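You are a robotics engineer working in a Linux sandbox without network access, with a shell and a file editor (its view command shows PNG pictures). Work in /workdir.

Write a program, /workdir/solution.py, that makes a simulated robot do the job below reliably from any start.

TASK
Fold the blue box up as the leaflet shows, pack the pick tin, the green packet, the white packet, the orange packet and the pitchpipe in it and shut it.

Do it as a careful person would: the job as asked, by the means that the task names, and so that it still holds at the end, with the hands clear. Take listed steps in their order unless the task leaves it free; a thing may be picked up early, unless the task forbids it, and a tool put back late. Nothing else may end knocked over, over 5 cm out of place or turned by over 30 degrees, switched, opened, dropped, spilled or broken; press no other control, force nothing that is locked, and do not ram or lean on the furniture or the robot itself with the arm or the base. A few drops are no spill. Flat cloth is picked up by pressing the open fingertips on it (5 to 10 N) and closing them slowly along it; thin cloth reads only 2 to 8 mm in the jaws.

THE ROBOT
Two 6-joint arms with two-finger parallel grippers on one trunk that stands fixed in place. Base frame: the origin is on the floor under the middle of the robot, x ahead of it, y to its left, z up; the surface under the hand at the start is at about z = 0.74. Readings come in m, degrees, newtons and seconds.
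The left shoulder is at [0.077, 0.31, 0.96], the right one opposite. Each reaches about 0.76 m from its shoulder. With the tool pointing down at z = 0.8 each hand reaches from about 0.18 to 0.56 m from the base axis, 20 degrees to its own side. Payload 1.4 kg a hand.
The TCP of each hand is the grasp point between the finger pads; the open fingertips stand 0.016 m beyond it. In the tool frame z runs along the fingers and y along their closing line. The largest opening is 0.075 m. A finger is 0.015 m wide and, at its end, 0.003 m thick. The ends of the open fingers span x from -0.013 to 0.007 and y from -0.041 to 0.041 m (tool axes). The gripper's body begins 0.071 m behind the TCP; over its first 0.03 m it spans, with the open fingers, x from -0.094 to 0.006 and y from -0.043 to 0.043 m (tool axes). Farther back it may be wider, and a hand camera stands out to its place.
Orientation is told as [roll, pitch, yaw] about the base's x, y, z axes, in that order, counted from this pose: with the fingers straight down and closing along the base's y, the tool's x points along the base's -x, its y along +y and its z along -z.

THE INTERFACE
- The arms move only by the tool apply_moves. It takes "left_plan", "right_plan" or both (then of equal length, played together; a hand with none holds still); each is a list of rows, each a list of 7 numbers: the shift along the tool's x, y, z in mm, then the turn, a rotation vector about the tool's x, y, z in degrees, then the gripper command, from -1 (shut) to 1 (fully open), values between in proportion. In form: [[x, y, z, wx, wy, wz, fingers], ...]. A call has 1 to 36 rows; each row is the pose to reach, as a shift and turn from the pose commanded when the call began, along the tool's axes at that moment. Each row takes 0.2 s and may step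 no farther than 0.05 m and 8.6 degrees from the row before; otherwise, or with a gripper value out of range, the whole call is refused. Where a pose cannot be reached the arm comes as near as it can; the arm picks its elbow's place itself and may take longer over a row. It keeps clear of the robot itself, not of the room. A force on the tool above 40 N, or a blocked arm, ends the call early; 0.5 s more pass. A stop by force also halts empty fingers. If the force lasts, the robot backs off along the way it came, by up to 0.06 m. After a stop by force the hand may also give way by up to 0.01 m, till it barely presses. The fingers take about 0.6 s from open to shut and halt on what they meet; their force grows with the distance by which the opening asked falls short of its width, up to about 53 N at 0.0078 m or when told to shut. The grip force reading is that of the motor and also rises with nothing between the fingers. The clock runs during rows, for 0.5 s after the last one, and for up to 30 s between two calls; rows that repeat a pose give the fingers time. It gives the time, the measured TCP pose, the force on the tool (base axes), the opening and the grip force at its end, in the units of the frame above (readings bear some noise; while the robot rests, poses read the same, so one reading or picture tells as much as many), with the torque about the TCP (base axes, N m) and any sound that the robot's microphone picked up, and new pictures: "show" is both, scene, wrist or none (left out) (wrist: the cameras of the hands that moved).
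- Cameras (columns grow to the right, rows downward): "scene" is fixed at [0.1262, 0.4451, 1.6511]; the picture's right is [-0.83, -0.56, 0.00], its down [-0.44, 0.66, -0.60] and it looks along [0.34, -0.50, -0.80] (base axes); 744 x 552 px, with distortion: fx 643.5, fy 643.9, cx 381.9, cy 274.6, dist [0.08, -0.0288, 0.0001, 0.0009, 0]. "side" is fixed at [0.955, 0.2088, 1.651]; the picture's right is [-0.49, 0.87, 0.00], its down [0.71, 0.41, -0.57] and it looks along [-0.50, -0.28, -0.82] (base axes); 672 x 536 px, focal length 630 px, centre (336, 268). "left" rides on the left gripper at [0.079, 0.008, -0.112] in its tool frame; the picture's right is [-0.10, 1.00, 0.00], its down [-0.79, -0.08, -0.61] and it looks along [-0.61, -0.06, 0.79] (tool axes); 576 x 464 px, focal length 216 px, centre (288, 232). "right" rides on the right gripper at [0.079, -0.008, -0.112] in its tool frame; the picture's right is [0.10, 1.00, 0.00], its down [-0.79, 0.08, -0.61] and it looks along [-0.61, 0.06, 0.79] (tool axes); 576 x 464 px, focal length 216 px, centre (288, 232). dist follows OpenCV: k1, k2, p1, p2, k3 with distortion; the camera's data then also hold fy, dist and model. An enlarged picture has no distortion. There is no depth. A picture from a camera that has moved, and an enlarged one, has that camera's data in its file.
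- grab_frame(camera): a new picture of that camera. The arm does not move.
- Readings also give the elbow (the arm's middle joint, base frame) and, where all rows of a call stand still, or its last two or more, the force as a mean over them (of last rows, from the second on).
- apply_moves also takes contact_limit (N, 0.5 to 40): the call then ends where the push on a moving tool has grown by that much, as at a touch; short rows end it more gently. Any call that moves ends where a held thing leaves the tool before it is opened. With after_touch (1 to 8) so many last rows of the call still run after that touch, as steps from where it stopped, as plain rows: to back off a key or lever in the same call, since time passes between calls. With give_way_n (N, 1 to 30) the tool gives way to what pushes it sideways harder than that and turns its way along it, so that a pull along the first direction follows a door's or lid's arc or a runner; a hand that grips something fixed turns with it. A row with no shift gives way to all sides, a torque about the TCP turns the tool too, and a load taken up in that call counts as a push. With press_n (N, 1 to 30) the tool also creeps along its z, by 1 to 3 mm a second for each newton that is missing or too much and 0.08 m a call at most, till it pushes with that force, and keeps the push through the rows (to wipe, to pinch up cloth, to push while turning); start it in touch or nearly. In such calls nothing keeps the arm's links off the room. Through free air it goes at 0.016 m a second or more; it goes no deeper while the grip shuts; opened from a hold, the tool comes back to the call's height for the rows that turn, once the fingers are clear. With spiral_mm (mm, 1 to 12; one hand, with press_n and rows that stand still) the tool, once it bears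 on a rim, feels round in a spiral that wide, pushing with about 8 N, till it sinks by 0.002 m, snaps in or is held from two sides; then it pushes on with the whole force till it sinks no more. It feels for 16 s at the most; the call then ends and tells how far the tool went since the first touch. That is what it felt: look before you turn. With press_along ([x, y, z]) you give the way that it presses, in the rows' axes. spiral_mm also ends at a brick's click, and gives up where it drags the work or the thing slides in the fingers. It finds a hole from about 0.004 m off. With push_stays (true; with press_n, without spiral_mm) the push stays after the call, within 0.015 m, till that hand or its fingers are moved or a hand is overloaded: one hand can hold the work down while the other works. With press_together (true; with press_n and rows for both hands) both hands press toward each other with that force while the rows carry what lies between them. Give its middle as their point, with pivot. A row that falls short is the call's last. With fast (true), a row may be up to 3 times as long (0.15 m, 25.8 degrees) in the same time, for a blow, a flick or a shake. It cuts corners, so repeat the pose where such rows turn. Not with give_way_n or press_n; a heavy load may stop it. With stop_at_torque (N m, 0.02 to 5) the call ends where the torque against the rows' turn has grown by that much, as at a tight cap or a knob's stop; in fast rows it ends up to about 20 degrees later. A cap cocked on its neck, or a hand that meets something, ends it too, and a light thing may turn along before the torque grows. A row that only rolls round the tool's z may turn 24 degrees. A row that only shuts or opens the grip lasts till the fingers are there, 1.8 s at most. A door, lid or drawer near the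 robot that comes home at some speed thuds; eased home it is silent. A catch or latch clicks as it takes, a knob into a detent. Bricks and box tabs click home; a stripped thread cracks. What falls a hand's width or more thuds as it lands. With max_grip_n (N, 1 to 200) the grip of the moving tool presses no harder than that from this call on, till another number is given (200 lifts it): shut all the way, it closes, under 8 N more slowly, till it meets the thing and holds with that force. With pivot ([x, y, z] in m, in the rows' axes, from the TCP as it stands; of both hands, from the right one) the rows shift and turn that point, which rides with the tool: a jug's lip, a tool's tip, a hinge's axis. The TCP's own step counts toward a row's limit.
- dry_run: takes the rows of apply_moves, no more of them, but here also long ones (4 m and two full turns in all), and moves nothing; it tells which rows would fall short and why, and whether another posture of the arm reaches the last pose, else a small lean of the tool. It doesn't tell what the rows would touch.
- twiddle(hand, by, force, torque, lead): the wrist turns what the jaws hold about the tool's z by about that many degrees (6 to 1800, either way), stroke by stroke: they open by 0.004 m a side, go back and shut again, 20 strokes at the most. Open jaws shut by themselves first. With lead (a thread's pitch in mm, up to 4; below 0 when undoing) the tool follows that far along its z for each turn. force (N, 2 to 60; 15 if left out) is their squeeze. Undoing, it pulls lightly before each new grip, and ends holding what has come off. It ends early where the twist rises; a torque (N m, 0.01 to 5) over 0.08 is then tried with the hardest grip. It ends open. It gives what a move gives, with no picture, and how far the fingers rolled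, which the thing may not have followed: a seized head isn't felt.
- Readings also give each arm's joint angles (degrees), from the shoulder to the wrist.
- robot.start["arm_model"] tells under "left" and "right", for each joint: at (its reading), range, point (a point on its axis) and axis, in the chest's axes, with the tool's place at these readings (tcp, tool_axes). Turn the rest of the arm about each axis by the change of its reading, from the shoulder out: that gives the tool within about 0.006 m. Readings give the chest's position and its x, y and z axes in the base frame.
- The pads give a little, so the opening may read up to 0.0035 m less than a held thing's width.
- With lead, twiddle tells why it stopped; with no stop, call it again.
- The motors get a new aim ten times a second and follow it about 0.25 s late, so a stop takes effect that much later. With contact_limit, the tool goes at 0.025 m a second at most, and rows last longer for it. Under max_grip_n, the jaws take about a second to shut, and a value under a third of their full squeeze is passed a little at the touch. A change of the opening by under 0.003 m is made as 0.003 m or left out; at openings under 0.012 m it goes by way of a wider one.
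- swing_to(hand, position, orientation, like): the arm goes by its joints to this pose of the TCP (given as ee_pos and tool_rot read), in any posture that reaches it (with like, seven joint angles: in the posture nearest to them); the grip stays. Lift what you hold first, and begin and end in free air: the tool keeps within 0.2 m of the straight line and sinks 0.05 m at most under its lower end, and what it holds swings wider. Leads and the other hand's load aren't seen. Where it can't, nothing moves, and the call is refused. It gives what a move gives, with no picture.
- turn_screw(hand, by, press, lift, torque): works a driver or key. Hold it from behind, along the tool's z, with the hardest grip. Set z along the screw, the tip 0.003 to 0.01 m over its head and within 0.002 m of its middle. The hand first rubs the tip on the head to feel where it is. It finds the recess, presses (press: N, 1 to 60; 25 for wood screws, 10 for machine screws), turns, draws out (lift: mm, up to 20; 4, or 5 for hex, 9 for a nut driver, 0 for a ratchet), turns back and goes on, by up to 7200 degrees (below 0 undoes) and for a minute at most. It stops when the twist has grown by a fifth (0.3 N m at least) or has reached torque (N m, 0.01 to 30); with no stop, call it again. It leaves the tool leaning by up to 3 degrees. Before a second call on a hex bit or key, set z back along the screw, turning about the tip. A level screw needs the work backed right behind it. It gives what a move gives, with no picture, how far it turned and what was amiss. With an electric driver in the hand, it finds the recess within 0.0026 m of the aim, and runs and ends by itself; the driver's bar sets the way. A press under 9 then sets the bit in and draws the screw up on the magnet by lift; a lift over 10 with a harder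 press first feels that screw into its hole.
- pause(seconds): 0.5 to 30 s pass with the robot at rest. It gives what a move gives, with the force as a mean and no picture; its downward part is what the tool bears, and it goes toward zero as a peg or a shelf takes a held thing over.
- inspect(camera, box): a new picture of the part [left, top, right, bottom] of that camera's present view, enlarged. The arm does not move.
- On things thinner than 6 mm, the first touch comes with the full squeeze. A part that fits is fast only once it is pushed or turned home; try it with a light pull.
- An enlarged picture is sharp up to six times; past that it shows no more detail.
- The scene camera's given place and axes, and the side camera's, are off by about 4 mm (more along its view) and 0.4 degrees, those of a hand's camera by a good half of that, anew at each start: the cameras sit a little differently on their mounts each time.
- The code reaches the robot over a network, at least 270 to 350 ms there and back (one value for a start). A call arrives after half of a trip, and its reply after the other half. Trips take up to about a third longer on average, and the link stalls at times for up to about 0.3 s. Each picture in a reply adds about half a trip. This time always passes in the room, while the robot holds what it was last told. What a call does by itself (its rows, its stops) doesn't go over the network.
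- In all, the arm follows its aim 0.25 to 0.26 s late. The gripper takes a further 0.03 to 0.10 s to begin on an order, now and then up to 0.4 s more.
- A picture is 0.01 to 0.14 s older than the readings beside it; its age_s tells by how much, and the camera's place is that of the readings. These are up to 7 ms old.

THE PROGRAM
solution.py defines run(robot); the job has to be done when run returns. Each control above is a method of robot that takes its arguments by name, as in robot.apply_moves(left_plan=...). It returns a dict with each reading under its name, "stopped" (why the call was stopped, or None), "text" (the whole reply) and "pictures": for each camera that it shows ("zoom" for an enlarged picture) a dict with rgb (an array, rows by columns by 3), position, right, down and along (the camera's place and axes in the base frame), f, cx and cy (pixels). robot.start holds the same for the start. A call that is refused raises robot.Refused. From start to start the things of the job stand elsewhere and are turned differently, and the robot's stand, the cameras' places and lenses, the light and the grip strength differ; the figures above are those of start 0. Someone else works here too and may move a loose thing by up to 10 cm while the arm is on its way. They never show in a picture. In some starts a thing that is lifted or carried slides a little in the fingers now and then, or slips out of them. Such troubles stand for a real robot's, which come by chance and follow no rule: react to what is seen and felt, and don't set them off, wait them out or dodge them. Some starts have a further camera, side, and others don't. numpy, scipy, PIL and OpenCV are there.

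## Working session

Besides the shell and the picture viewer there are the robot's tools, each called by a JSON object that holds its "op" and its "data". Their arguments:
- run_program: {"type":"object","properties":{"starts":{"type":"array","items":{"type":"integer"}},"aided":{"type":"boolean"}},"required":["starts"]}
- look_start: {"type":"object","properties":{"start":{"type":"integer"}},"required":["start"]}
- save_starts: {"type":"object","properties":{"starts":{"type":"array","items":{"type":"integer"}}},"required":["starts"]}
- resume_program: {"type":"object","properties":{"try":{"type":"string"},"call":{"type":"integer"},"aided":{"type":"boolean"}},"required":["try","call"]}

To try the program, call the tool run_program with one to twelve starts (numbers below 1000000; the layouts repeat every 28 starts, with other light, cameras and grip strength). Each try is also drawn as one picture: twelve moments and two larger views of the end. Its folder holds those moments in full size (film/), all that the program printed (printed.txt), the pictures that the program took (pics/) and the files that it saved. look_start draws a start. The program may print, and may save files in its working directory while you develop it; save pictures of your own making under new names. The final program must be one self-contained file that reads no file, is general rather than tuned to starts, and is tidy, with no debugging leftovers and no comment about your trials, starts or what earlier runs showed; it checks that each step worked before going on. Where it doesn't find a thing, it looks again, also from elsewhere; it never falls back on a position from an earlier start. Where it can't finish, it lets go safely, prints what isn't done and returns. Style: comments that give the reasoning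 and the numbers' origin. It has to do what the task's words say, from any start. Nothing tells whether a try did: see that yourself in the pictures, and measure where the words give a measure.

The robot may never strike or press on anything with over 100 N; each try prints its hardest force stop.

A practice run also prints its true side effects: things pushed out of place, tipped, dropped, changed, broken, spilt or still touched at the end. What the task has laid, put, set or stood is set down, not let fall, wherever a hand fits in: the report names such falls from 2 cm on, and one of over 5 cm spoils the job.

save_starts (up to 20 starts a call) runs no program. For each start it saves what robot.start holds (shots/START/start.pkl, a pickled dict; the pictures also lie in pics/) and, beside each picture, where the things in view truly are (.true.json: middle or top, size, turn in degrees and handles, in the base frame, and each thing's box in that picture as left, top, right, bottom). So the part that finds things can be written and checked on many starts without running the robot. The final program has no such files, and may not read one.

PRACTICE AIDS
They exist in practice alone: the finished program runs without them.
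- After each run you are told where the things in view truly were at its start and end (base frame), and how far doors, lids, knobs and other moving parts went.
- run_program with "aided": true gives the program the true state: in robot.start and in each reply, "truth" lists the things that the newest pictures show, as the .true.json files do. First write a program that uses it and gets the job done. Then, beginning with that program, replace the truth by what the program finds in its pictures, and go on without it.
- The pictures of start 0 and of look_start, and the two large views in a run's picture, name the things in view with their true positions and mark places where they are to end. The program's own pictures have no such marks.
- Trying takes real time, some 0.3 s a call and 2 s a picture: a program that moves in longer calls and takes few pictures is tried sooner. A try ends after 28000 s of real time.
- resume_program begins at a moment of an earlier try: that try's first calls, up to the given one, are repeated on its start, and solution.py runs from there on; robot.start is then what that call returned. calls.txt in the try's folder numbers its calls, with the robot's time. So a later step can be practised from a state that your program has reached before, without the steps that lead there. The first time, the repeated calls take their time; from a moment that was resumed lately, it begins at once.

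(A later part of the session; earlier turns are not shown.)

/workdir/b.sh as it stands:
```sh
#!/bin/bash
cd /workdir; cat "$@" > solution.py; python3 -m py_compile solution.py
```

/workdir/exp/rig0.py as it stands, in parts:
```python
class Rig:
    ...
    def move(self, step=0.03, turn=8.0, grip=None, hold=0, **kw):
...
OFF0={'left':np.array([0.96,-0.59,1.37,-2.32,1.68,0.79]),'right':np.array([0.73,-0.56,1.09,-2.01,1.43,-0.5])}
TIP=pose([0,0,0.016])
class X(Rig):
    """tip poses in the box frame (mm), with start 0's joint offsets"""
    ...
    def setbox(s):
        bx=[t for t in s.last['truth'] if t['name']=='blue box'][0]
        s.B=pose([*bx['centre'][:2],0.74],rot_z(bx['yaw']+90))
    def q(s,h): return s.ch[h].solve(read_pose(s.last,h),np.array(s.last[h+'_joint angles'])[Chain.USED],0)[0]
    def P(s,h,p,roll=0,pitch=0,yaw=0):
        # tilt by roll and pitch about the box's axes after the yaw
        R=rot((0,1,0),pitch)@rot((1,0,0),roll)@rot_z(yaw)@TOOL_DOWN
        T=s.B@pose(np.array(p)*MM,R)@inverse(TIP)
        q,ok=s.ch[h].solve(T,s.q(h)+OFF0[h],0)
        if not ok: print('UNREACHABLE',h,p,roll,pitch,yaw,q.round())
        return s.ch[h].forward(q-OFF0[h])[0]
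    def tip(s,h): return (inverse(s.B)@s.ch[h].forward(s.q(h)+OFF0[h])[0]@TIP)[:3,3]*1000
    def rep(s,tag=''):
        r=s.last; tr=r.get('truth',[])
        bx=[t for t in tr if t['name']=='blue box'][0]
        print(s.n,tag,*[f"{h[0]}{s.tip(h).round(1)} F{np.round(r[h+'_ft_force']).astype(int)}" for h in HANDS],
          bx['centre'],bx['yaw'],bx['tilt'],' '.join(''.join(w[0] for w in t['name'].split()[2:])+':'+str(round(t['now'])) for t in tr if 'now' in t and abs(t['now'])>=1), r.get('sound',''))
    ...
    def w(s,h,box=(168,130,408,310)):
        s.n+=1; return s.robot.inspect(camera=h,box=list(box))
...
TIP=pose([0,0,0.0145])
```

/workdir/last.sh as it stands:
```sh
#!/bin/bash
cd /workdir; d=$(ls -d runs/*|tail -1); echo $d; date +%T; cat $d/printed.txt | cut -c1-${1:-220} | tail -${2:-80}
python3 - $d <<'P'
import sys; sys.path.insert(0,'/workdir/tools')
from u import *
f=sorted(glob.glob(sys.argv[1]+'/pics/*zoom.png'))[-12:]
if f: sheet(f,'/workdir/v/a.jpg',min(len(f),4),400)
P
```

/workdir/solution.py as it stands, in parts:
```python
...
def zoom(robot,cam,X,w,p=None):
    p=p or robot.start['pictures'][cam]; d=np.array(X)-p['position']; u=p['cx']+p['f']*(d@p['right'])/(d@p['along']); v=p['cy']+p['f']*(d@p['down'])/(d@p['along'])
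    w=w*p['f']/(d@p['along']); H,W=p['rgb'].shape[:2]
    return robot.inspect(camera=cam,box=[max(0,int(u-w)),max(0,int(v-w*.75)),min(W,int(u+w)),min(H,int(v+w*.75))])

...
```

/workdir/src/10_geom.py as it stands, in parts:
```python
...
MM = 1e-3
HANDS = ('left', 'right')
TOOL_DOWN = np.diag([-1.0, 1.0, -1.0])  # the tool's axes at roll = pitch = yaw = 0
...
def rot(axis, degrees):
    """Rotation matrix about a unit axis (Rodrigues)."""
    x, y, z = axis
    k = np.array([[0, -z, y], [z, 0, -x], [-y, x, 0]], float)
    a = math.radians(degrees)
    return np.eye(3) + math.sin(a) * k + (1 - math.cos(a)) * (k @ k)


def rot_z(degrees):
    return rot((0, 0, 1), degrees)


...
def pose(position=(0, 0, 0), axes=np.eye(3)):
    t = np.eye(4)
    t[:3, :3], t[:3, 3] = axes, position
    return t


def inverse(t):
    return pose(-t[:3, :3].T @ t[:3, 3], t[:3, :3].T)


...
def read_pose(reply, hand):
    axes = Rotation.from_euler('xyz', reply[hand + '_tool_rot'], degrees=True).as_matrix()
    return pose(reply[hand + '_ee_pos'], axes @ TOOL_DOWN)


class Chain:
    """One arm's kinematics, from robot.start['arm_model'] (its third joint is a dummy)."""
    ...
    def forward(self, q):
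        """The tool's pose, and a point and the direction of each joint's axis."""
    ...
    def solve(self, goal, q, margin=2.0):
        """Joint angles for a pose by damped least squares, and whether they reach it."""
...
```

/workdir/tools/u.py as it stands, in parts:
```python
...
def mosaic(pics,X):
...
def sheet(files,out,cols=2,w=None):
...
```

View /workdir/v/a.jpg

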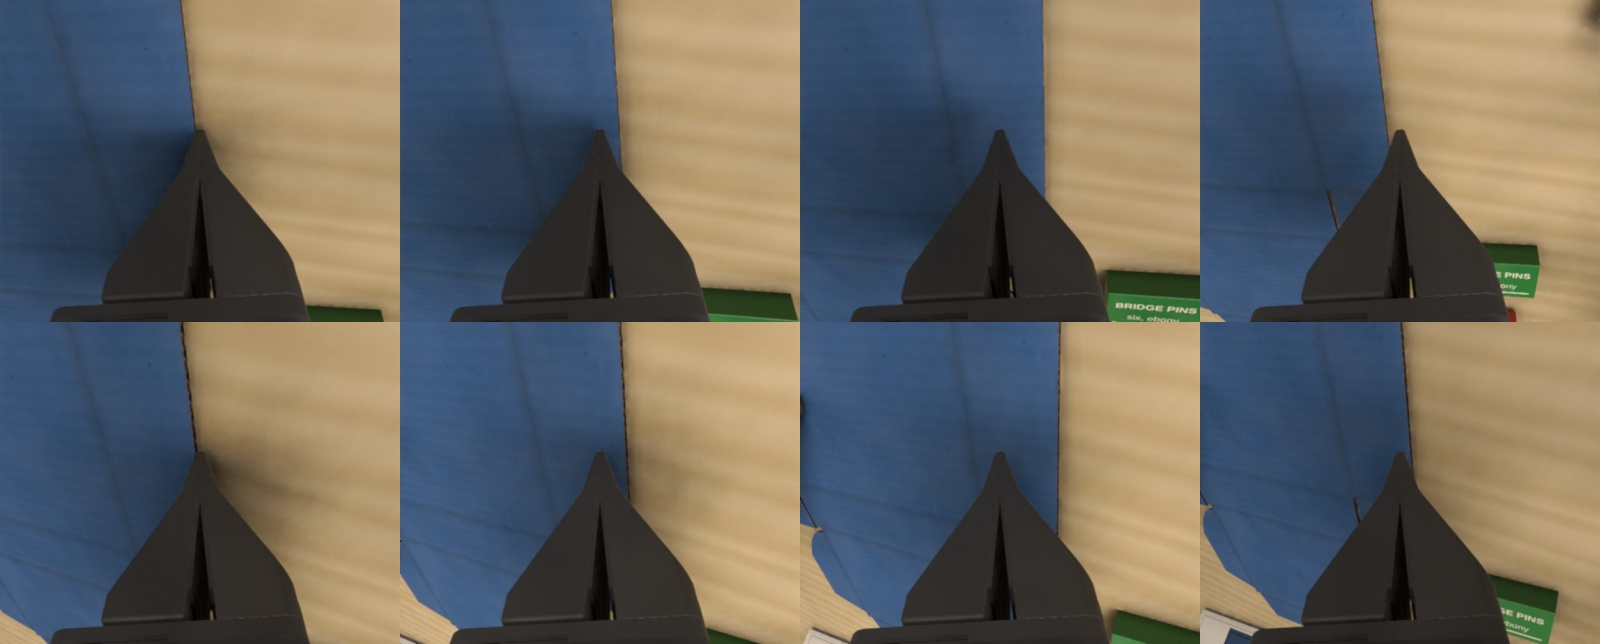

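```bash
cd /workdir; cat >> exp/rig0.py <<'E'
def ang(g,n):
    l=[t for t in g.last['truth'] if t['name']=='blue box '+n]
    return l[0]['now'] if l else None
X.ang=ang
E
cat > exp/e3.py <<'E'
import time
def run(robot):
    t0=time.time()
    g=X(robot); P=g.P; g.n=6
    g.cmd={'left':P('left',[0,145,12],-25),'right':P('right',[0,-30,12],25)}
    g.move(right=P('right',[0,-28,-13],25),left=P('left',[0,145,12],-25),step=0.005); g.rep()
    for tilt,push,yaw in ((-10,16,0),(-25,16,0),(-40,16,0),(-10,24,0)):
        print(tilt,push,yaw)
        g.move(left=P('left',[0,135,10],tilt));g.move(left=P('left',[0,135,-2],tilt),step=0.004)
        k=math.tan(math.radians(-tilt))*.35
        g.move(left=P('left',[0,132-push,-2+push*k],tilt),step=0.004); g.rep('push')
        z0=-2+push*k
        for z in (3,6,9,13,18,26):
            g.move(left=P('left',[0,132-push-(47-math.sqrt(47**2-z*z)),z0+z],tilt),step=0.004); g.rep(z)
            if g.tip('left')[1]<132-push/2-z*z/90: break
        g.w('left')
        g.move(left=P('left',[0,150,40],tilt)); g.rep('rel')
        if g.ang('left side')>5: break
    print(time.time()-t0)
E
./b.sh src/10_geom.py exp/rig0.py exp/e3.py
```

```text
(no output)
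```

{"op": "resume_program", "data": {"try": "runs/009_start0", "call": 6, "aided": true}}

```text
start 0: the program ran to its end; ended at 58 s after 36 calls; force stops 0; side effects: spares box is still touched; picture: runs/011_start0/film.png
truly, at the start (base frame, m): blue box middle [0.43, -0.06, 0.741], turned -85.0 degrees; pick tin middle [0.619, 0.153, 0.748], turned -83.0 degrees; blue box inside top [0.432, -0.06, 0.743], turned -85.0 degrees; green packet middle [0.54, 0.152, 0.749], turned 97.0 degrees; white packet middle [0.37, 0.199, 0.748], turned 78.0 degrees; orange packet middle [0.446, -0.323, 0.75], turned 163.0 degrees; pitchpipe middle [0.589, -0.294, 0.748], turned -115.0 degrees; hand brush middle [0.405, 0.385, 0.889], turned -88.0 degrees; blue box right front ear middle [0.344, -0.178, 0.741], turned to -0.0 degrees (shut 90.0, open 0.0); blue box wall top middle [0.309, -0.071, 0.741], turned to -0.0 degrees (shut 90.0, open 0.0); blue box inner wall middle [0.282, -0.074, 0.741], turned to 0.0 degrees (shut 90.0, open 0.0); blue box front wall middle [0.336, -0.069, 0.741], turned to -0.0 degrees (shut 90.0, open 0.0); blue box right side middle [0.441, -0.169, 0.741], turned to 0.0 degrees (shut 90.0, open 0.0); sponge middle [0.402, 0.675, 0.866]; blue box left front ear middle [0.323, 0.041, 0.741], turned to -0.0 degrees (shut 90.0, open 0.0); blue box left side middle [0.42, 0.05, 0.741], turned to 0.0 degrees (shut 90.0, open 0.0)
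truly, at the end (base frame, m): blue box middle [0.43, -0.058, 0.741], turned -85.0 degrees; pick tin middle [0.619, 0.153, 0.748], turned -83.0 degrees; blue box inside top [0.432, -0.058, 0.743], turned -85.0 degrees; green packet middle [0.54, 0.152, 0.749], turned 97.0 degrees; white packet middle [0.37, 0.199, 0.748], turned 78.0 degrees; orange packet middle [0.446, -0.323, 0.75], turned 163.0 degrees; pitchpipe middle [0.589, -0.294, 0.748], turned -115.0 degrees; blue box left side middle [0.42, 0.052, 0.741], turned to 0.0 degrees (shut 90.0, open 0.0); blue box right side middle [0.44, -0.168, 0.741], turned to 0.1 degrees (shut 90.0, open 0.0); blue box front wall middle [0.335, -0.067, 0.741], turned to 0.0 degrees (shut 90.0, open 0.0); blue box back wall middle [0.525, -0.049, 0.741], turned to 0.1 degrees (shut 90.0, open 0.0); blue box left back ear middle [0.514, 0.06, 0.742], turned to 0.1 degrees (shut 90.0, open 0.0); blue box left front ear middle [0.323, 0.042, 0.742], turned to 0.1 degrees (shut 90.0, open 0.0); blue box right front ear middle [0.343, -0.177, 0.742], turned to 0.0 degrees (shut 90.0, open 0.0); blue box right back ear middle [0.535, -0.159, 0.742], turned to 0.1 degrees (shut 90.0, open 0.0); blue box wall top middle [0.308, -0.069, 0.742], turned to -0.0 degrees (shut 90.0, open 0.0)
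truly, parts that move: blue box right front ear turns from 90 (shut) to 0 (open) degrees: -0 at the start, -0 to -0 on the way, 0 at the end; blue box wall top turns from 90 (shut) to 0 (open) degrees: -0 at the start, -0 to -0 on the way, -0 at the end; blue box inner wall turns from 90 (shut) to 0 (open) degrees: 0 at the start, 0 to 0 on the way, 0 at the end; blue box front wall turns from 90 (shut) to 0 (open) degrees: -0 at the start, -0 to -0 on the way, 0 at the end; blue box right side turns from 90 (shut) to 0 (open) degrees: 0 at the start, 0 to 0.1 on the way, 0.1 at the end; blue box left front ear turns from 90 (shut) to 0 (open) degrees: -0 at the start, -0 to 0.1 on the way, 0.1 at the end; blue box left side turns from 90 (shut) to 0 (open) degrees: 0 at the start, -0.1 to 7 on the way, 0 at the end; blue box back wall turns from 90 (shut) to 0 (open) degrees: -0 at the start, -0 to 0.1 on the way, 0.1 at the end
 1.1] F[-2 -9 21] [0.43, -0.06, 0.741] -85.0 0  
-10 16 0
10 push l[ -3.1 131.6  -0.4] F[-3  8  5] r[ -2.9 -26.9   1.1] F[-1 -8 20] [0.43, -0.059, 0.741] -85.0 0  
11 3 l[ -3.  131.6   0.5] F[-3  6  0] r[ -3.  -26.9   1.1] F[-1 -8 20] [0.43, -0.059, 0.741] -85.0 0  
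12 6 l[ -2.7 131.5   1.5] F[-1  5 -2] r[ -3.  -26.9   1.1] F[-1 -8 20] [0.43, -0.059, 0.741] -85.0 0  
13 9 l[ -3.  131.4   3.8] F[-5  6 -1] r[ -3.  -26.9   1.1] F[-1 -8 19] [0.43, -0.059, 0.741] -85.0 0 ls:4 
14 13 l[ -2.7 130.7   6.7] F[ 0  5 -4] r[ -3.  -26.9   1.1] F[-1 -7 20] [0.43, -0.059, 0.741] -85.0 0 ls:7 
15 18 l[ -2.3 116.5  14.9] F[0 0 0] r[ -3.  -26.8   1.1] F[-1 -8 20] [0.43, -0.059, 0.741] -85.0 0  
17 rel l[ -0.2 149.   38.6] F[ 5 -2 -1] r[ -3.  -26.6   1.1] F[-1 -8 20] [0.43, -0.059, 0.741] -85.0 0  
-25 16 0
20 push l[ -2.2 131.5  -0.8] F[-3 10  8] r[ -2.8 -26.7   0.8] F[ 0 -7 19] [0.43, -0.059, 0.741] -85.0 0  
21 3 l[ -2.  131.5  -0.4] F[ 0 10  5] r[ -2.9 -26.6   0.9] F[ 0 -6 20] [0.43, -0.059, 0.741] -85.0 0  
22 6 l[ -1.2 131.7   0.5] F[0 7 0] r[ -2.9 -26.6   0.9] F[ 0 -8 20] [0.43, -0.059, 0.741] -85.0 0  
23 9 l[ -1.3 131.4   2. ] F[ 2  5 -2] r[ -2.9 -26.6   0.9] F[ 0 -8 20] [0.43, -0.059, 0.741] -85.0 0 ls:1 
24 13 l[ -2.8 118.7  10.1] F[ 0  0 -2] r[ -2.9 -26.5   1. ] F[ 1 -8 19] [0.43, -0.059, 0.741] -85.0 0  
26 rel l[ -0.2 150.1  38.5] F[ 4 -1 -2] r[ -2.9 -26.4   0.9] F[ 1 -8 19] [0.43, -0.059, 0.741] -85.0 0  
-40 16 0
29 push l[ -2.9 130.8  -0.8] F[-4 16 11] r[ -2.8 -26.3   0.9] F[ 2 -7 20] [0.43, -0.059, 0.741] -85.0 0  
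30 3 l[ -2.5 130.7  -0. ] F[ 0 13  6] r[ -2.8 -26.3   0.9] F[ 1 -7 20] [0.43, -0.059, 0.741] -85.0 0  
31 6 l[ -2.1 130.9   0.4] F[ 3 10  1] r[ -2.9 -26.3   0.9] F[ 1 -7 19] [0.43, -0.059, 0.741] -85.0 0  
32 9 l[ -2.  131.2   0.6] F[4 8 0] r[ -2.9 -26.2   0.9] F[ 1 -8 19] [0.43, -0.059, 0.741] -85.0 0  
33 13 l[ -0.8 117.3  11.7] F[-1  2 -2] r[ -2.9 -26.1   1. ] F[ 1 -7 19] [0.43, -0.059, 0.741] -85.0 0  
35 rel l[  1.8 150.3  36.9] F[ 3  0 -2] r[ -3.2 -25.9   1.1] F[ 0 -8 18] [0.43, -0.058, 0.741] -85.0 0  
-10 24 0
38 push l[ -3.1 131.1   1.4] F[-3 10  9] r[ -3.2 -25.8   1. ] F[ 0 -7 19] [0.43, -0.058, 0.741] -85.0 0  
39 3 l[ -2.8 131.4   2. ] F[-2 10  7] r[ -3.2 -25.8   1. ] F[ 1 -8 19] [0.43, -0.058, 0.741] -85.0 0  
40 6 l[ -1.1 111.8   4.9] F[-2  1  0] r[ -3.3 -25.7   1.1] F[ 0 -7 20] [0.43, -0.058, 0.741] -85.0 0  
42 rel l[  0.6 150.1  38.3] F[ 6 -1 -1] r[ -3.3 -25.6   1.1] F[ 1 -7 18] [0.43, -0.058, 0.741] -85.0 0  
128.53284120559692
```

```bash
/workdir/last.sh 200 0
```

```text
runs/011_start0
12:23:27
```

```bash
cd /workdir; cat > exp/e3.py <<'E'
import time
def run(robot):
    t0=time.time()
    g=X(robot); P=g.P; g.n=6
    g.cmd={'left':P('left',[0,145,12],-25),'right':P('right',[0,-30,12],25)}
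    g.move(right=P('right',[0,-48,12],30),left=P('left',[0,145,22],-5))
    g.move(right=P('right',[0,-48,-13],30),step=0.008); g.rep()
    for tilt,push,op in ((-7,14,1),(0,14,-1),(-15,14,1),(8,14,-1)):
        print(tilt,push,op)
        def Q(b,z): return P('left',[0,b,z],tilt)@pose([0,-0.039*(op>0),0])
        def tip(): return (inverse(g.B)@g.ch['left'].forward(g.q('left')+OFF0['left'])[0]@TIP@pose([0,0.039*(op>0),0]))[:3,3]*1000
        g.move(left=Q(136,12),grip={'left':op});k=math.tan(math.radians(-tilt))*.35
        g.move(left=[Q(136,-3),Q(131-push,-3+push*k)],step=0.005); g.rep(tip().round(1))
        z0=-3+push*k
        g.move(left=[Q(131-push-(47-math.sqrt(47**2-z*z)),z0+z) for z in (8,16,24)]); g.rep(tip().round(1))
        if g.ang('left side')>5: g.w('left',(150,100,450,340)); break
    print(time.time()-t0)
E
./b.sh src/10_geom.py exp/rig0.py exp/e3.py
```

```text
(no output)
```

{"op": "resume_program", "data": {"try": "runs/009_start0", "call": 6, "aided": true}}

```text
start 0: the program ran to its end; ended at 35 s after 14 calls; force stops 0; side effects: spares box is still touched; picture: runs/012_start0/film.png
truly, at the start (base frame, m): blue box middle [0.43, -0.06, 0.741], turned -85.0 degrees; pick tin middle [0.619, 0.153, 0.748], turned -83.0 degrees; blue box inside top [0.432, -0.06, 0.743], turned -85.0 degrees; green packet middle [0.54, 0.152, 0.749], turned 97.0 degrees; white packet middle [0.37, 0.199, 0.748], turned 78.0 degrees; orange packet middle [0.446, -0.323, 0.75], turned 163.0 degrees; pitchpipe middle [0.589, -0.294, 0.748], turned -115.0 degrees; hand brush middle [0.405, 0.385, 0.889], turned -88.0 degrees; blue box right front ear middle [0.344, -0.178, 0.741], turned to -0.0 degrees (shut 90.0,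 open 0.0); blue box wall top middle [0.309, -0.071, 0.741], turned to -0.0 degrees (shut 90.0, open 0.0); blue box inner wall middle [0.282, -0.074, 0.741], turned to 0.0 degrees (shut 90.0, open 0.0); blue box front wall middle [0.336, -0.069, 0.741], turned to -0.0 degrees (shut 90.0, open 0.0); blue box right side middle [0.441, -0.169, 0.741], turned to 0.0 degrees (shut 90.0, open 0.0); sponge middle [0.402, 0.675, 0.866]; blue box left front ear middle [0.323, 0.041, 0.741], turned to -0.0 degrees (shut 90.0, open 0.0); blue box left side middle [0.42, 0.05, 0.741], turned to 0.0 degrees (shut 90.0, open 0.0)
truly, at the end (base frame, m): blue box middle [0.43, -0.056, 0.741], turned -85.0 degrees; pick tin middle [0.619, 0.153, 0.748], turned -83.0 degrees; blue box inside top [0.432, -0.056, 0.743], turned -85.0 degrees; green packet middle [0.54, 0.152, 0.749], turned 97.0 degrees; white packet middle [0.37, 0.199, 0.748], turned 78.0 degrees; orange packet middle [0.446, -0.323, 0.75], turned 163.0 degrees; pitchpipe middle [0.589, -0.294, 0.748], turned -115.0 degrees; blue box left side middle [0.42, 0.053, 0.741], turned to 0.0 degrees (shut 90.0, open 0.0); blue box right side middle [0.44, -0.166, 0.741], turned to 0.1 degrees (shut 90.0, open 0.0); blue box left back ear middle [0.514, 0.062, 0.742], turned to 0.1 degrees (shut 90.0, open 0.0); blue box left front ear middle [0.323, 0.044, 0.742], turned to 0.1 degrees (shut 90.0, open 0.0); blue box right front ear middle [0.343, -0.175, 0.742], turned to 0.0 degrees (shut 90.0, open 0.0); blue box front wall middle [0.335, -0.065, 0.742], turned to 0.0 degrees (shut 90.0, open 0.0); blue box right back ear middle [0.534, -0.157, 0.742], turned to 0.1 degrees (shut 90.0, open 0.0); blue box back wall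 middle [0.525, -0.048, 0.741], turned to 0.0 degrees (shut 90.0, open 0.0); blue box wall top middle [0.308, -0.067, 0.742], turned to -0.0 degrees (shut 90.0, open 0.0)
truly, parts that move: blue box right front ear turns from 90 (shut) to 0 (open) degrees: -0 at the start, -0 to -0 on the way, 0 at the end; blue box wall top turns from 90 (shut) to 0 (open) degrees: -0 at the start, -0 to -0 on the way, -0 at the end; blue box inner wall turns from 90 (shut) to 0 (open) degrees: 0 at the start, 0 to 0 on the way, 0 at the end; blue box front wall turns from 90 (shut) to 0 (open) degrees: -0 at the start, -0 to -0 on the way, 0 at the end; blue box right side turns from 90 (shut) to 0 (open) degrees: 0 at the start, 0 to 0.1 on the way, 0.1 at the end; blue box left front ear turns from 90 (shut) to 0 (open) degrees: -0 at the start, -0 to 0.1 on the way, 0.1 at the end; blue box left side turns from 90 (shut) to 0 (open) degrees: 0 at the start, -0.1 to 0 on the way, 0 at the end; blue box back wall turns from 90 (shut) to 0 (open) degrees: -0 at the start, -0 to -0 on the way, 0 at the end
8  l[ -0.2 145.2  23.3] F[1 0 0] r[ -2.2 -44.4   1. ] F[-1 -8 19] [0.43, -0.058, 0.741] -85.0 0  
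-7 14 1
10 [ -1.4 132.8   0.4] l[-1.9 93.9  2.8] F[-5  8  2] r[ -2.2 -44.1   1. ] F[ 0 -8 18] [0.43, -0.057, 0.741] -85.0 0  
11 [  0.3 113.1  21.9] l[ 0.1 74.4 26.3] F[ 3 -2 -2] r[ -2.1 -43.9   1. ] F[ 0 -7 17] [0.43, -0.057, 0.741] -85.0 0  
0 14 -1
13 [ -1.5 133.2   1.8] l[ -1.5 133.2   1.8] F[-2  7  8] r[ -2.1 -43.6   0.9] F[-1 -7 18] [0.43, -0.057, 0.741] -85.0 0  
14 [ -0.1 112.1  18.8] l[ -0.1 112.1  18.8] F[-1  0 -2] r[ -2.2 -43.5   0.9] F[ 0 -7 17] [0.43, -0.057, 0.741] -85.0 0  
-15 14 1
16 [ -1.2 133.    1.4] l[-1.5 94.8  9.3] F[-4  8  8] r[ -2.1 -43.4   0.9] F[ 0 -7 17] [0.43, -0.057, 0.741] -85.0 0  
17 [  0.9 112.1  19.7] l[ 0.9 74.3 29.6] F[ 0  0 -2] r[ -2.2 -43.3   0.9] F[ 0 -6 16] [0.43, -0.057, 0.741] -85.0 0  
8 14 -1
19 [ -1.7 132.3   2.9] l[ -1.7 132.3   2.9] F[-3  6  6] r[ -2.2 -43.2   0.9] F[ 1 -7 18] [0.43, -0.056, 0.741] -85.0 0  
20 [  0.5 111.2  19. ] l[  0.5 111.2  19. ] F[ 6 -4 -1] r[ -2.3 -43.1   0.9] F[ 0 -7 17] [0.43, -0.056, 0.741] -85.0 0  
42.82832193374634
```

```bash
/workdir/last.sh 200 0
```

```text
runs/012_start0
12:27:56
```

```bash
cd /workdir; cat > exp/e3.py <<'E'
import time,pickle
def run(robot):
    t0=time.time()
    g=X(robot); P=g.P; g.n=6; log=[]
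    g.cmd={'left':P('left',[0,145,12],-25),'right':P('right',[0,-30,12],25)}
    def rec():
        for h in HANDS: log.append((h,g.cmd[h].copy(),{k:v for k,v in g.last.items() if k.startswith(h)}))
    g.move(right=P('right',[0,-48,12],30),left=P('left',[0,145,22],-5)); rec()
    g.move(right=[P('right',[0,-48,2],30),P('right',[0,-60,-16],30)],step=0.008); g.rep(); rec()
    for tilt,push,op in ((-7,14,1),(0,14,-1),(-15,14,1),(8,14,-1)):
        print(tilt,push,op); g.setbox()
        def Q(b,z): return P('left',[0,b,z],tilt)@pose([0,-0.039*(op>0),0])
        def tip(): return (inverse(g.B)@g.ch['left'].forward(g.q('left')+OFF0['left'])[0]@TIP@pose([0,0.039*(op>0),0]))[:3,3]*1000
        g.move(left=Q(140,12),grip={'left':op});k=math.tan(math.radians(-tilt))*.35; rec()
        g.move(left=[Q(136,-3),Q(131-push,-3+push*k)],step=0.005); g.rep(tip().round(1)); rec()
        z0=-3+push*k
        g.move(left=[Q(131-push-(47-math.sqrt(47**2-z*z)),z0+z) for z in (8,16,24)]); g.rep(tip().round(1)); rec()
        if g.ang('left side')>5: g.w('left',(150,100,450,340)); break
    pickle.dump(log,open('log.pkl','wb'))
    print(time.time()-t0)
E
./b.sh src/10_geom.py exp/rig0.py exp/e3.py
```

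```text
(no output)
```

{"op": "resume_program", "data": {"try": "runs/009_start0", "call": 6, "aided": true}}

```text
start 0: the program ran to its end; ended at 35 s after 14 calls; force stops 0; side effects: spares box is still touched; picture: runs/013_start0/film.png
truly, at the start (base frame, m): blue box middle [0.43, -0.06, 0.741], turned -85.0 degrees; pick tin middle [0.619, 0.153, 0.748], turned -83.0 degrees; blue box inside top [0.432, -0.06, 0.743], turned -85.0 degrees; green packet middle [0.54, 0.152, 0.749], turned 97.0 degrees; white packet middle [0.37, 0.199, 0.748], turned 78.0 degrees; orange packet middle [0.446, -0.323, 0.75], turned 163.0 degrees; pitchpipe middle [0.589, -0.294, 0.748], turned -115.0 degrees; hand brush middle [0.405, 0.385, 0.889], turned -88.0 degrees; blue box right front ear middle [0.344, -0.178, 0.741], turned to -0.0 degrees (shut 90.0, open 0.0); blue box wall top middle [0.309, -0.071, 0.741], turned to -0.0 degrees (shut 90.0, open 0.0); blue box inner wall middle [0.282, -0.074, 0.741], turned to 0.0 degrees (shut 90.0, open 0.0); blue box front wall middle [0.336, -0.069, 0.741], turned to -0.0 degrees (shut 90.0, open 0.0); blue box right side middle [0.441, -0.169, 0.741], turned to 0.0 degrees (shut 90.0, open 0.0); sponge middle [0.402, 0.675, 0.866]; blue box left front ear middle [0.323, 0.041, 0.741], turned to -0.0 degrees (shut 90.0, open 0.0); blue box left side middle [0.42, 0.05, 0.741], turned to 0.0 degrees (shut 90.0, open 0.0)
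truly, at the end (base frame, m): blue box middle [0.43, -0.06, 0.741], turned -85.0 degrees; pick tin middle [0.619, 0.153, 0.748], turned -83.0 degrees; blue box inside top [0.432, -0.06, 0.743], turned -85.0 degrees; green packet middle [0.54, 0.152, 0.749], turned 97.0 degrees; white packet middle [0.37, 0.199, 0.748], turned 78.0 degrees; orange packet middle [0.446, -0.323, 0.75], turned 163.0 degrees; pitchpipe middle [0.589, -0.294, 0.748], turned -115.0 degrees; blue box left side middle [0.42, 0.05, 0.741], turned to 0.0 degrees (shut 90.0, open 0.0); blue box right side middle [0.441, -0.169, 0.742], turned to 0.1 degrees (shut 90.0, open 0.0); blue box left front ear middle [0.323, 0.041, 0.742], turned to -0.0 degrees (shut 90.0, open 0.0); blue box left back ear middle [0.514, 0.059, 0.742], turned to 0.0 degrees (shut 90.0, open 0.0); blue box right front ear middle [0.344, -0.178, 0.742], turned to 0.0 degrees (shut 90.0, open 0.0); blue box front wall middle [0.336, -0.069, 0.742], turned to 0.0 degrees (shut 90.0, open 0.0); blue box right back ear middle [0.535, -0.16, 0.742], turned to 0.1 degrees (shut 90.0, open 0.0); blue box back wall middle [0.525, -0.051, 0.742], turned to 0.1 degrees (shut 90.0, open 0.0); blue box wall top middle [0.309, -0.071, 0.742], turned to -0.0 degrees (shut 90.0, open 0.0)
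truly, parts that move: blue box right front ear turns from 90 (shut) to 0 (open) degrees: -0 at the start, -0 to -0 on the way, 0 at the end; blue box wall top turns from 90 (shut) to 0 (open) degrees: -0 at the start, -0 to -0 on the way, -0 at the end; blue box inner wall turns from 90 (shut) to 0 (open) degrees: 0 at the start, 0 to 0 on the way, 0 at the end; blue box front wall turns from 90 (shut) to 0 (open) degrees: -0 at the start, -0 to -0 on the way, 0 at the end; blue box right side turns from 90 (shut) to 0 (open) degrees: 0 at the start, 0 to 0.1 on the way, 0.1 at the end; blue box left front ear turns from 90 (shut) to 0 (open) degrees: -0 at the start, -0 to -0 on the way, -0 at the end; blue box left side turns from 90 (shut) to 0 (open) degrees: 0 at the start, 0 to 0 on the way, 0 at the end; blue box back wall turns from 90 (shut) to 0 (open) degrees: -0 at the start, -0 to 0.1 on the way, 0.1 at the end
8  l[ -0.8 144.9  24. ] F[-3  1  1] r[ -1.2 -47.7   0.9] F[-2 -3 16] [0.43, -0.06, 0.741] -85.0 0  
-7 14 1
10 [ -1.  130.7   0.3] l[-1.6 91.8  3.2] F[-5  6  3] r[ -1.2 -47.7   0.9] F[-2 -4 16] [0.43, -0.06, 0.741] -85.0 0  
11 [ -1.6 114.4  20.1] l[-1.9 75.6 24.3] F[ 0  0 -1] r[ -1.2 -47.7   1. ] F[-1 -5 16] [0.43, -0.06, 0.741] -85.0 0  
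0 14 -1
13 [ -2.  131.7  -0.4] l[ -2.  131.7  -0.4] F[-3  7  6] r[ -1.2 -47.7   0.9] F[-1 -3 15] [0.43, -0.06, 0.741] -85.0 0  
14 [ -2.7 115.7  18.9] l[ -2.7 115.7  18.9] F[0 0 0] r[ -1.2 -47.6   1. ] F[-1 -4 16] [0.43, -0.06, 0.741] -85.0 0  
-15 14 1
16 [ -2.  130.8  -0.2] l[-2.3 92.7  8. ] F[-4  8  3] r[ -1.3 -47.8   0.9] F[-2 -2 16] [0.43, -0.06, 0.741] -85.0 0  
17 [ -2.1 113.9  19.7] l[-2.2 76.1 29.3] F[ 0  0 -2] r[ -1.3 -47.7   0.9] F[-2 -3 16] [0.43, -0.06, 0.741] -85.0 0  
8 14 -1
19 [ -1.4 132.    0.4] l[ -1.4 132.    0.4] F[-4  8  4] r[ -1.3 -47.7   0.9] F[-1 -3 16] [0.43, -0.06, 0.741] -85.0 0  
20 [ -1.5 113.6  18. ] l[ -1.5 113.6  18. ] F[-2  2 -1] r[ -1.3 -47.5   1. ] F[-1 -3 16] [0.43, -0.06, 0.741] -85.0 0  
44.29383039474487
```

```bash
cd /workdir; ./last.sh 200 0; python3 - <<'E'
import pickle,glob
exec(open('src/10_geom.py').read())
np.set_printoptions(precision=2,suppress=True,linewidth=200)
st=pickle.load(open('shots/0/start.pkl','rb'))
log=pickle.load(open(sorted(glob.glob('runs/*/log.pkl'))[-1],'rb'))
D=[];Tq=[]
for h,cmd,r in log:
    ch=Chain(st,h); q=ch.solve(read_pose(r,h),np.array(r[h+'_joint angles'])[Chain.USED],0)[0]; qc=ch.solve(cmd,q,0)[0]
    t,p,a=ch.forward(q); J=np.vstack([np.cross(a,t[:3,3]-p).T,a.T])
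    tau=-J.T@np.r_[r[h+'_ft_force'],r[h+'_torque']]
    D.append(qc-q);Tq.append(tau)
D=np.radians(D);Tq=np.array(Tq)
for j in range(6):
    k=np.polyfit(D[:,j],Tq[:,j],1); print(j,k,np.std(Tq[:,j]-np.polyval(k,D[:,j])),np.std(Tq[:,j]))
E
```

```text
runs/013_start0
12:29:50
0 [260.2    0.26] 0.33217540484212865 0.6757050859322131
1 [346.77  -1.01] 1.1941689886302547 3.0149121337721123
2 [180.38   1.25] 1.3407881785838196 1.6563558116409483
3 [47.53 -0.01] 0.5599499594255263 0.8241901552859505
4 [14.79  0.03] 0.10875297170571513 0.7529670157116243
5 [11.22  0.04] 0.07054948713401415 0.21933956880955255
```

```bash
cd /workdir; cat >> exp/rig0.py <<'E'
KQ=np.array([260,350,200,48,15,11.])
def PF(s,h,p,roll=0,pitch=0,yaw=0,F=(0,0,0),at=(0,0,0)):
    """at: the point of the tip frame (mm) that goes to p; F: force on the work, box axes"""
    R=rot((0,1,0),pitch)@rot((1,0,0),roll)@rot_z(yaw)@TOOL_DOWN
    Tp=s.B@pose(np.array(p)*MM,R); T=Tp@pose(-np.array(at)*MM)@inverse(TIP)
    q,ok=s.ch[h].solve(T,s.q(h)+OFF0[h],0)
    if not ok: print('UNREACHABLE',h,p,roll,pitch,yaw,q.round())
    _,pts,ax=s.ch[h].forward(q)
    tau=np.cross(ax,Tp[:3,3]-pts)@(s.B[:3,:3]@np.array(F,float))
    return s.ch[h].forward(q-OFF0[h]+np.degrees(tau/KQ))[0]
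X.P=PF
E
cat > exp/e3.py <<'E'
import time,pickle
def run(robot):
    t0=time.time()
    g=X(robot); P=g.P; g.n=6; log=[]
    g.cmd={'left':P('left',[0,145,12],-25),'right':P('right',[0,-30,12],25)}
    g.move(right=P('right',[0,-48,12],30),left=P('left',[0,145,22],-5))
    g.move(right=[P('right',[0,-48,2],30),P('right',[0,-48,2],30,F=(0,0,-22))],step=0.008); g.rep()
    for roll,yaw,at,push in ((-10,0,(0,0,0),12),(-8,-90,(5,0,0),12)):
        print(roll,yaw,push); g.setbox()
        def Q(b,z,f=0,fz=0): return P('left',[0,b,z],roll,0,yaw,F=(0,-f,fz),at=at)
        g.move(left=Q(140,12))
        g.move(left=[Q(136,0,0,-2),Q(132,0,2,-2),Q(132,0,push,-2)],right=[g.cmd['right']]*2+[P('right',[0,-48,2],30,F=(0,push*.6,-22))],step=0.008); g.rep('push')
        for z in (3,6,10,15,22,30):
            g.move(left=Q(132-(47-math.sqrt(47**2-z*z)),z,push,2)); g.rep(z)
            if g.tip('left')[1]<122-z*z/90: break
        g.w('left')
        if g.ang('left side')>5: break
        g.move(left=Q(140,20),right=P('right',[0,-48,2],30,F=(0,0,-22)))
    print(time.time()-t0)
E
./b.sh src/10_geom.py exp/rig0.py exp/e3.py
```

```text
(no output)
```

{"op": "resume_program", "data": {"try": "runs/009_start0", "call": 6, "aided": true}}

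```text
start 0: the program ran to its end; ended at 30 s after 12 calls; force stops 0; side effects: spares box is still touched; picture: runs/014_start0/film.png
truly, at the start (base frame, m): blue box middle [0.43, -0.06, 0.741], turned -85.0 degrees; pick tin middle [0.619, 0.153, 0.748], turned -83.0 degrees; blue box inside top [0.432, -0.06, 0.743], turned -85.0 degrees; green packet middle [0.54, 0.152, 0.749], turned 97.0 degrees; white packet middle [0.37, 0.199, 0.748], turned 78.0 degrees; orange packet middle [0.446, -0.323, 0.75], turned 163.0 degrees; pitchpipe middle [0.589, -0.294, 0.748], turned -115.0 degrees; hand brush middle [0.405, 0.385, 0.889], turned -88.0 degrees; blue box right front ear middle [0.344, -0.178, 0.741], turned to -0.0 degrees (shut 90.0, open 0.0); blue box wall top middle [0.309, -0.071, 0.741], turned to -0.0 degrees (shut 90.0, open 0.0); blue box inner wall middle [0.282, -0.074, 0.741], turned to 0.0 degrees (shut 90.0, open 0.0); blue box front wall middle [0.336, -0.069, 0.741], turned to -0.0 degrees (shut 90.0, open 0.0); blue box right side middle [0.441, -0.169, 0.741], turned to 0.0 degrees (shut 90.0, open 0.0); sponge middle [0.402, 0.675, 0.866]; blue box left front ear middle [0.323, 0.041, 0.741], turned to -0.0 degrees (shut 90.0, open 0.0); blue box left side middle [0.42, 0.05, 0.741], turned to 0.0 degrees (shut 90.0, open 0.0)
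truly, at the end (base frame, m): blue box middle [0.43, -0.06, 0.741], turned -85.0 degrees; pick tin middle [0.619, 0.153, 0.748], turned -83.0 degrees; blue box inside top [0.432, -0.059, 0.743], turned -85.0 degrees; green packet middle [0.54, 0.152, 0.749], turned 97.0 degrees; white packet middle [0.37, 0.199, 0.748], turned 78.0 degrees; orange packet middle [0.446, -0.323, 0.75], turned 163.0 degrees; pitchpipe middle [0.589, -0.294, 0.748], turned -115.0 degrees; blue box left side middle [0.42, 0.05, 0.741], turned to 0.0 degrees (shut 90.0, open 0.0); blue box right side middle [0.44, -0.169, 0.741], turned to 0.1 degrees (shut 90.0, open 0.0); blue box left front ear middle [0.323, 0.041, 0.742], turned to 0.0 degrees (shut 90.0, open 0.0); blue box left back ear middle [0.514, 0.059, 0.742], turned to 0.1 degrees (shut 90.0, open 0.0); blue box front wall middle [0.335, -0.068, 0.742], turned to 0.0 degrees (shut 90.0, open 0.0); blue box right front ear middle [0.343, -0.178, 0.742], turned to 0.0 degrees (shut 90.0, open 0.0); blue box right back ear middle [0.535, -0.16, 0.742], turned to 0.1 degrees (shut 90.0, open 0.0); blue box back wall middle [0.525, -0.051, 0.741], turned to 0.1 degrees (shut 90.0, open 0.0); blue box wall top middle [0.309, -0.071, 0.742], turned to -0.0 degrees (shut 90.0, open 0.0)
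truly, parts that move: blue box right front ear turns from 90 (shut) to 0 (open) degrees: -0 at the start, -0 to -0 on the way, 0 at the end; blue box wall top turns from 90 (shut) to 0 (open) degrees: -0 at the start, -0 to -0 on the way, -0 at the end; blue box inner wall turns from 90 (shut) to 0 (open) degrees: 0 at the start, 0 to 0 on the way, 0 at the end; blue box front wall turns from 90 (shut) to 0 (open) degrees: -0 at the start, -0 to -0 on the way, 0 at the end; blue box right side turns from 90 (shut) to 0 (open) degrees: 0 at the start, 0 to 0.1 on the way, 0.1 at the end; blue box left front ear turns from 90 (shut) to 0 (open) degrees: -0 at the start, -0 to -0 on the way, 0 at the end; blue box left side turns from 90 (shut) to 0 (open) degrees: 0 at the start, 0 to 0 on the way, 0 at the end; blue box back wall turns from 90 (shut) to 0 (open) degrees: -0 at the start, -0 to 0.1 on the way, 0.1 at the end
8  l[ -0.2 145.2  23.3] F[0 0 0] r[ -2.9 -50.   -0.9] F[ 2  0 23] [0.43, -0.06, 0.741] -85.0 0  
-10 0 12
10 push l[ -4.  104.   10.6] F[-4  2  1] r[ -3.  -46.8   0.3] F[ 5 -7 20] [0.43, -0.06, 0.741] -85.0 0  
11 3 l[ -3.7 101.3  15.2] F[ 5 -2 -4] r[ -3.1 -46.8   0.3] F[ 4 -6 20] [0.43, -0.06, 0.741] -85.0 0  
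-8 -90 12
15 push l[ -6.6 112.3   3.9] F[3 2 3] r[ -3.2 -46.6   0.4] F[ 3 -6 21] [0.43, -0.06, 0.741] -85.0 0  
16 3 l[-3.3 96.6  8.2] F[ 4 -2 -1] r[ -3.2 -46.6   0.5] F[ 2 -7 20] [0.43, -0.06, 0.741] -85.0 0  
34.37085294723511
```

```bash
cd /workdir
python3 - <<'E'
import sys; sys.path.insert(0,'tools')
from u import *
ims=[]
for i in (0,1,7,12,20,14):
    s=pickle.load(open(f'shots/{i}/start.pkl','rb')); S=520
    y,x=np.meshgrid(0.6-np.arange(640)/S,1.05-np.arange(560)/S)
    X=np.stack([x,y,0*x+.74],-1)
    im=mosaic([s['pictures']['side' if i!=20 else 'scene']],X)[:,:,::-1].copy()
    for m in np.arange(-.6,1.1,.1):
        u=int((0.6-m)*S); cv2.line(im,(u,0),(u,560),(0,255,0),1); cv2.putText(im,f'{m:.1f}',(u+2,12),0,.4,(0,0,255),1)
        v=int((1.05-m)*S); cv2.line(im,(0,v),(640,v),(0,255,0),1); cv2.putText(im,f'{m:.1f}',(2,v-2),0,.4,(0,0,255),1)
    cv2.putText(im,str(i),(40,50),0,1,(0,0,255),2)
    ims.append(im)
sheet(ims,'v/a.jpg',3)
E
```

```text
(no output)
```

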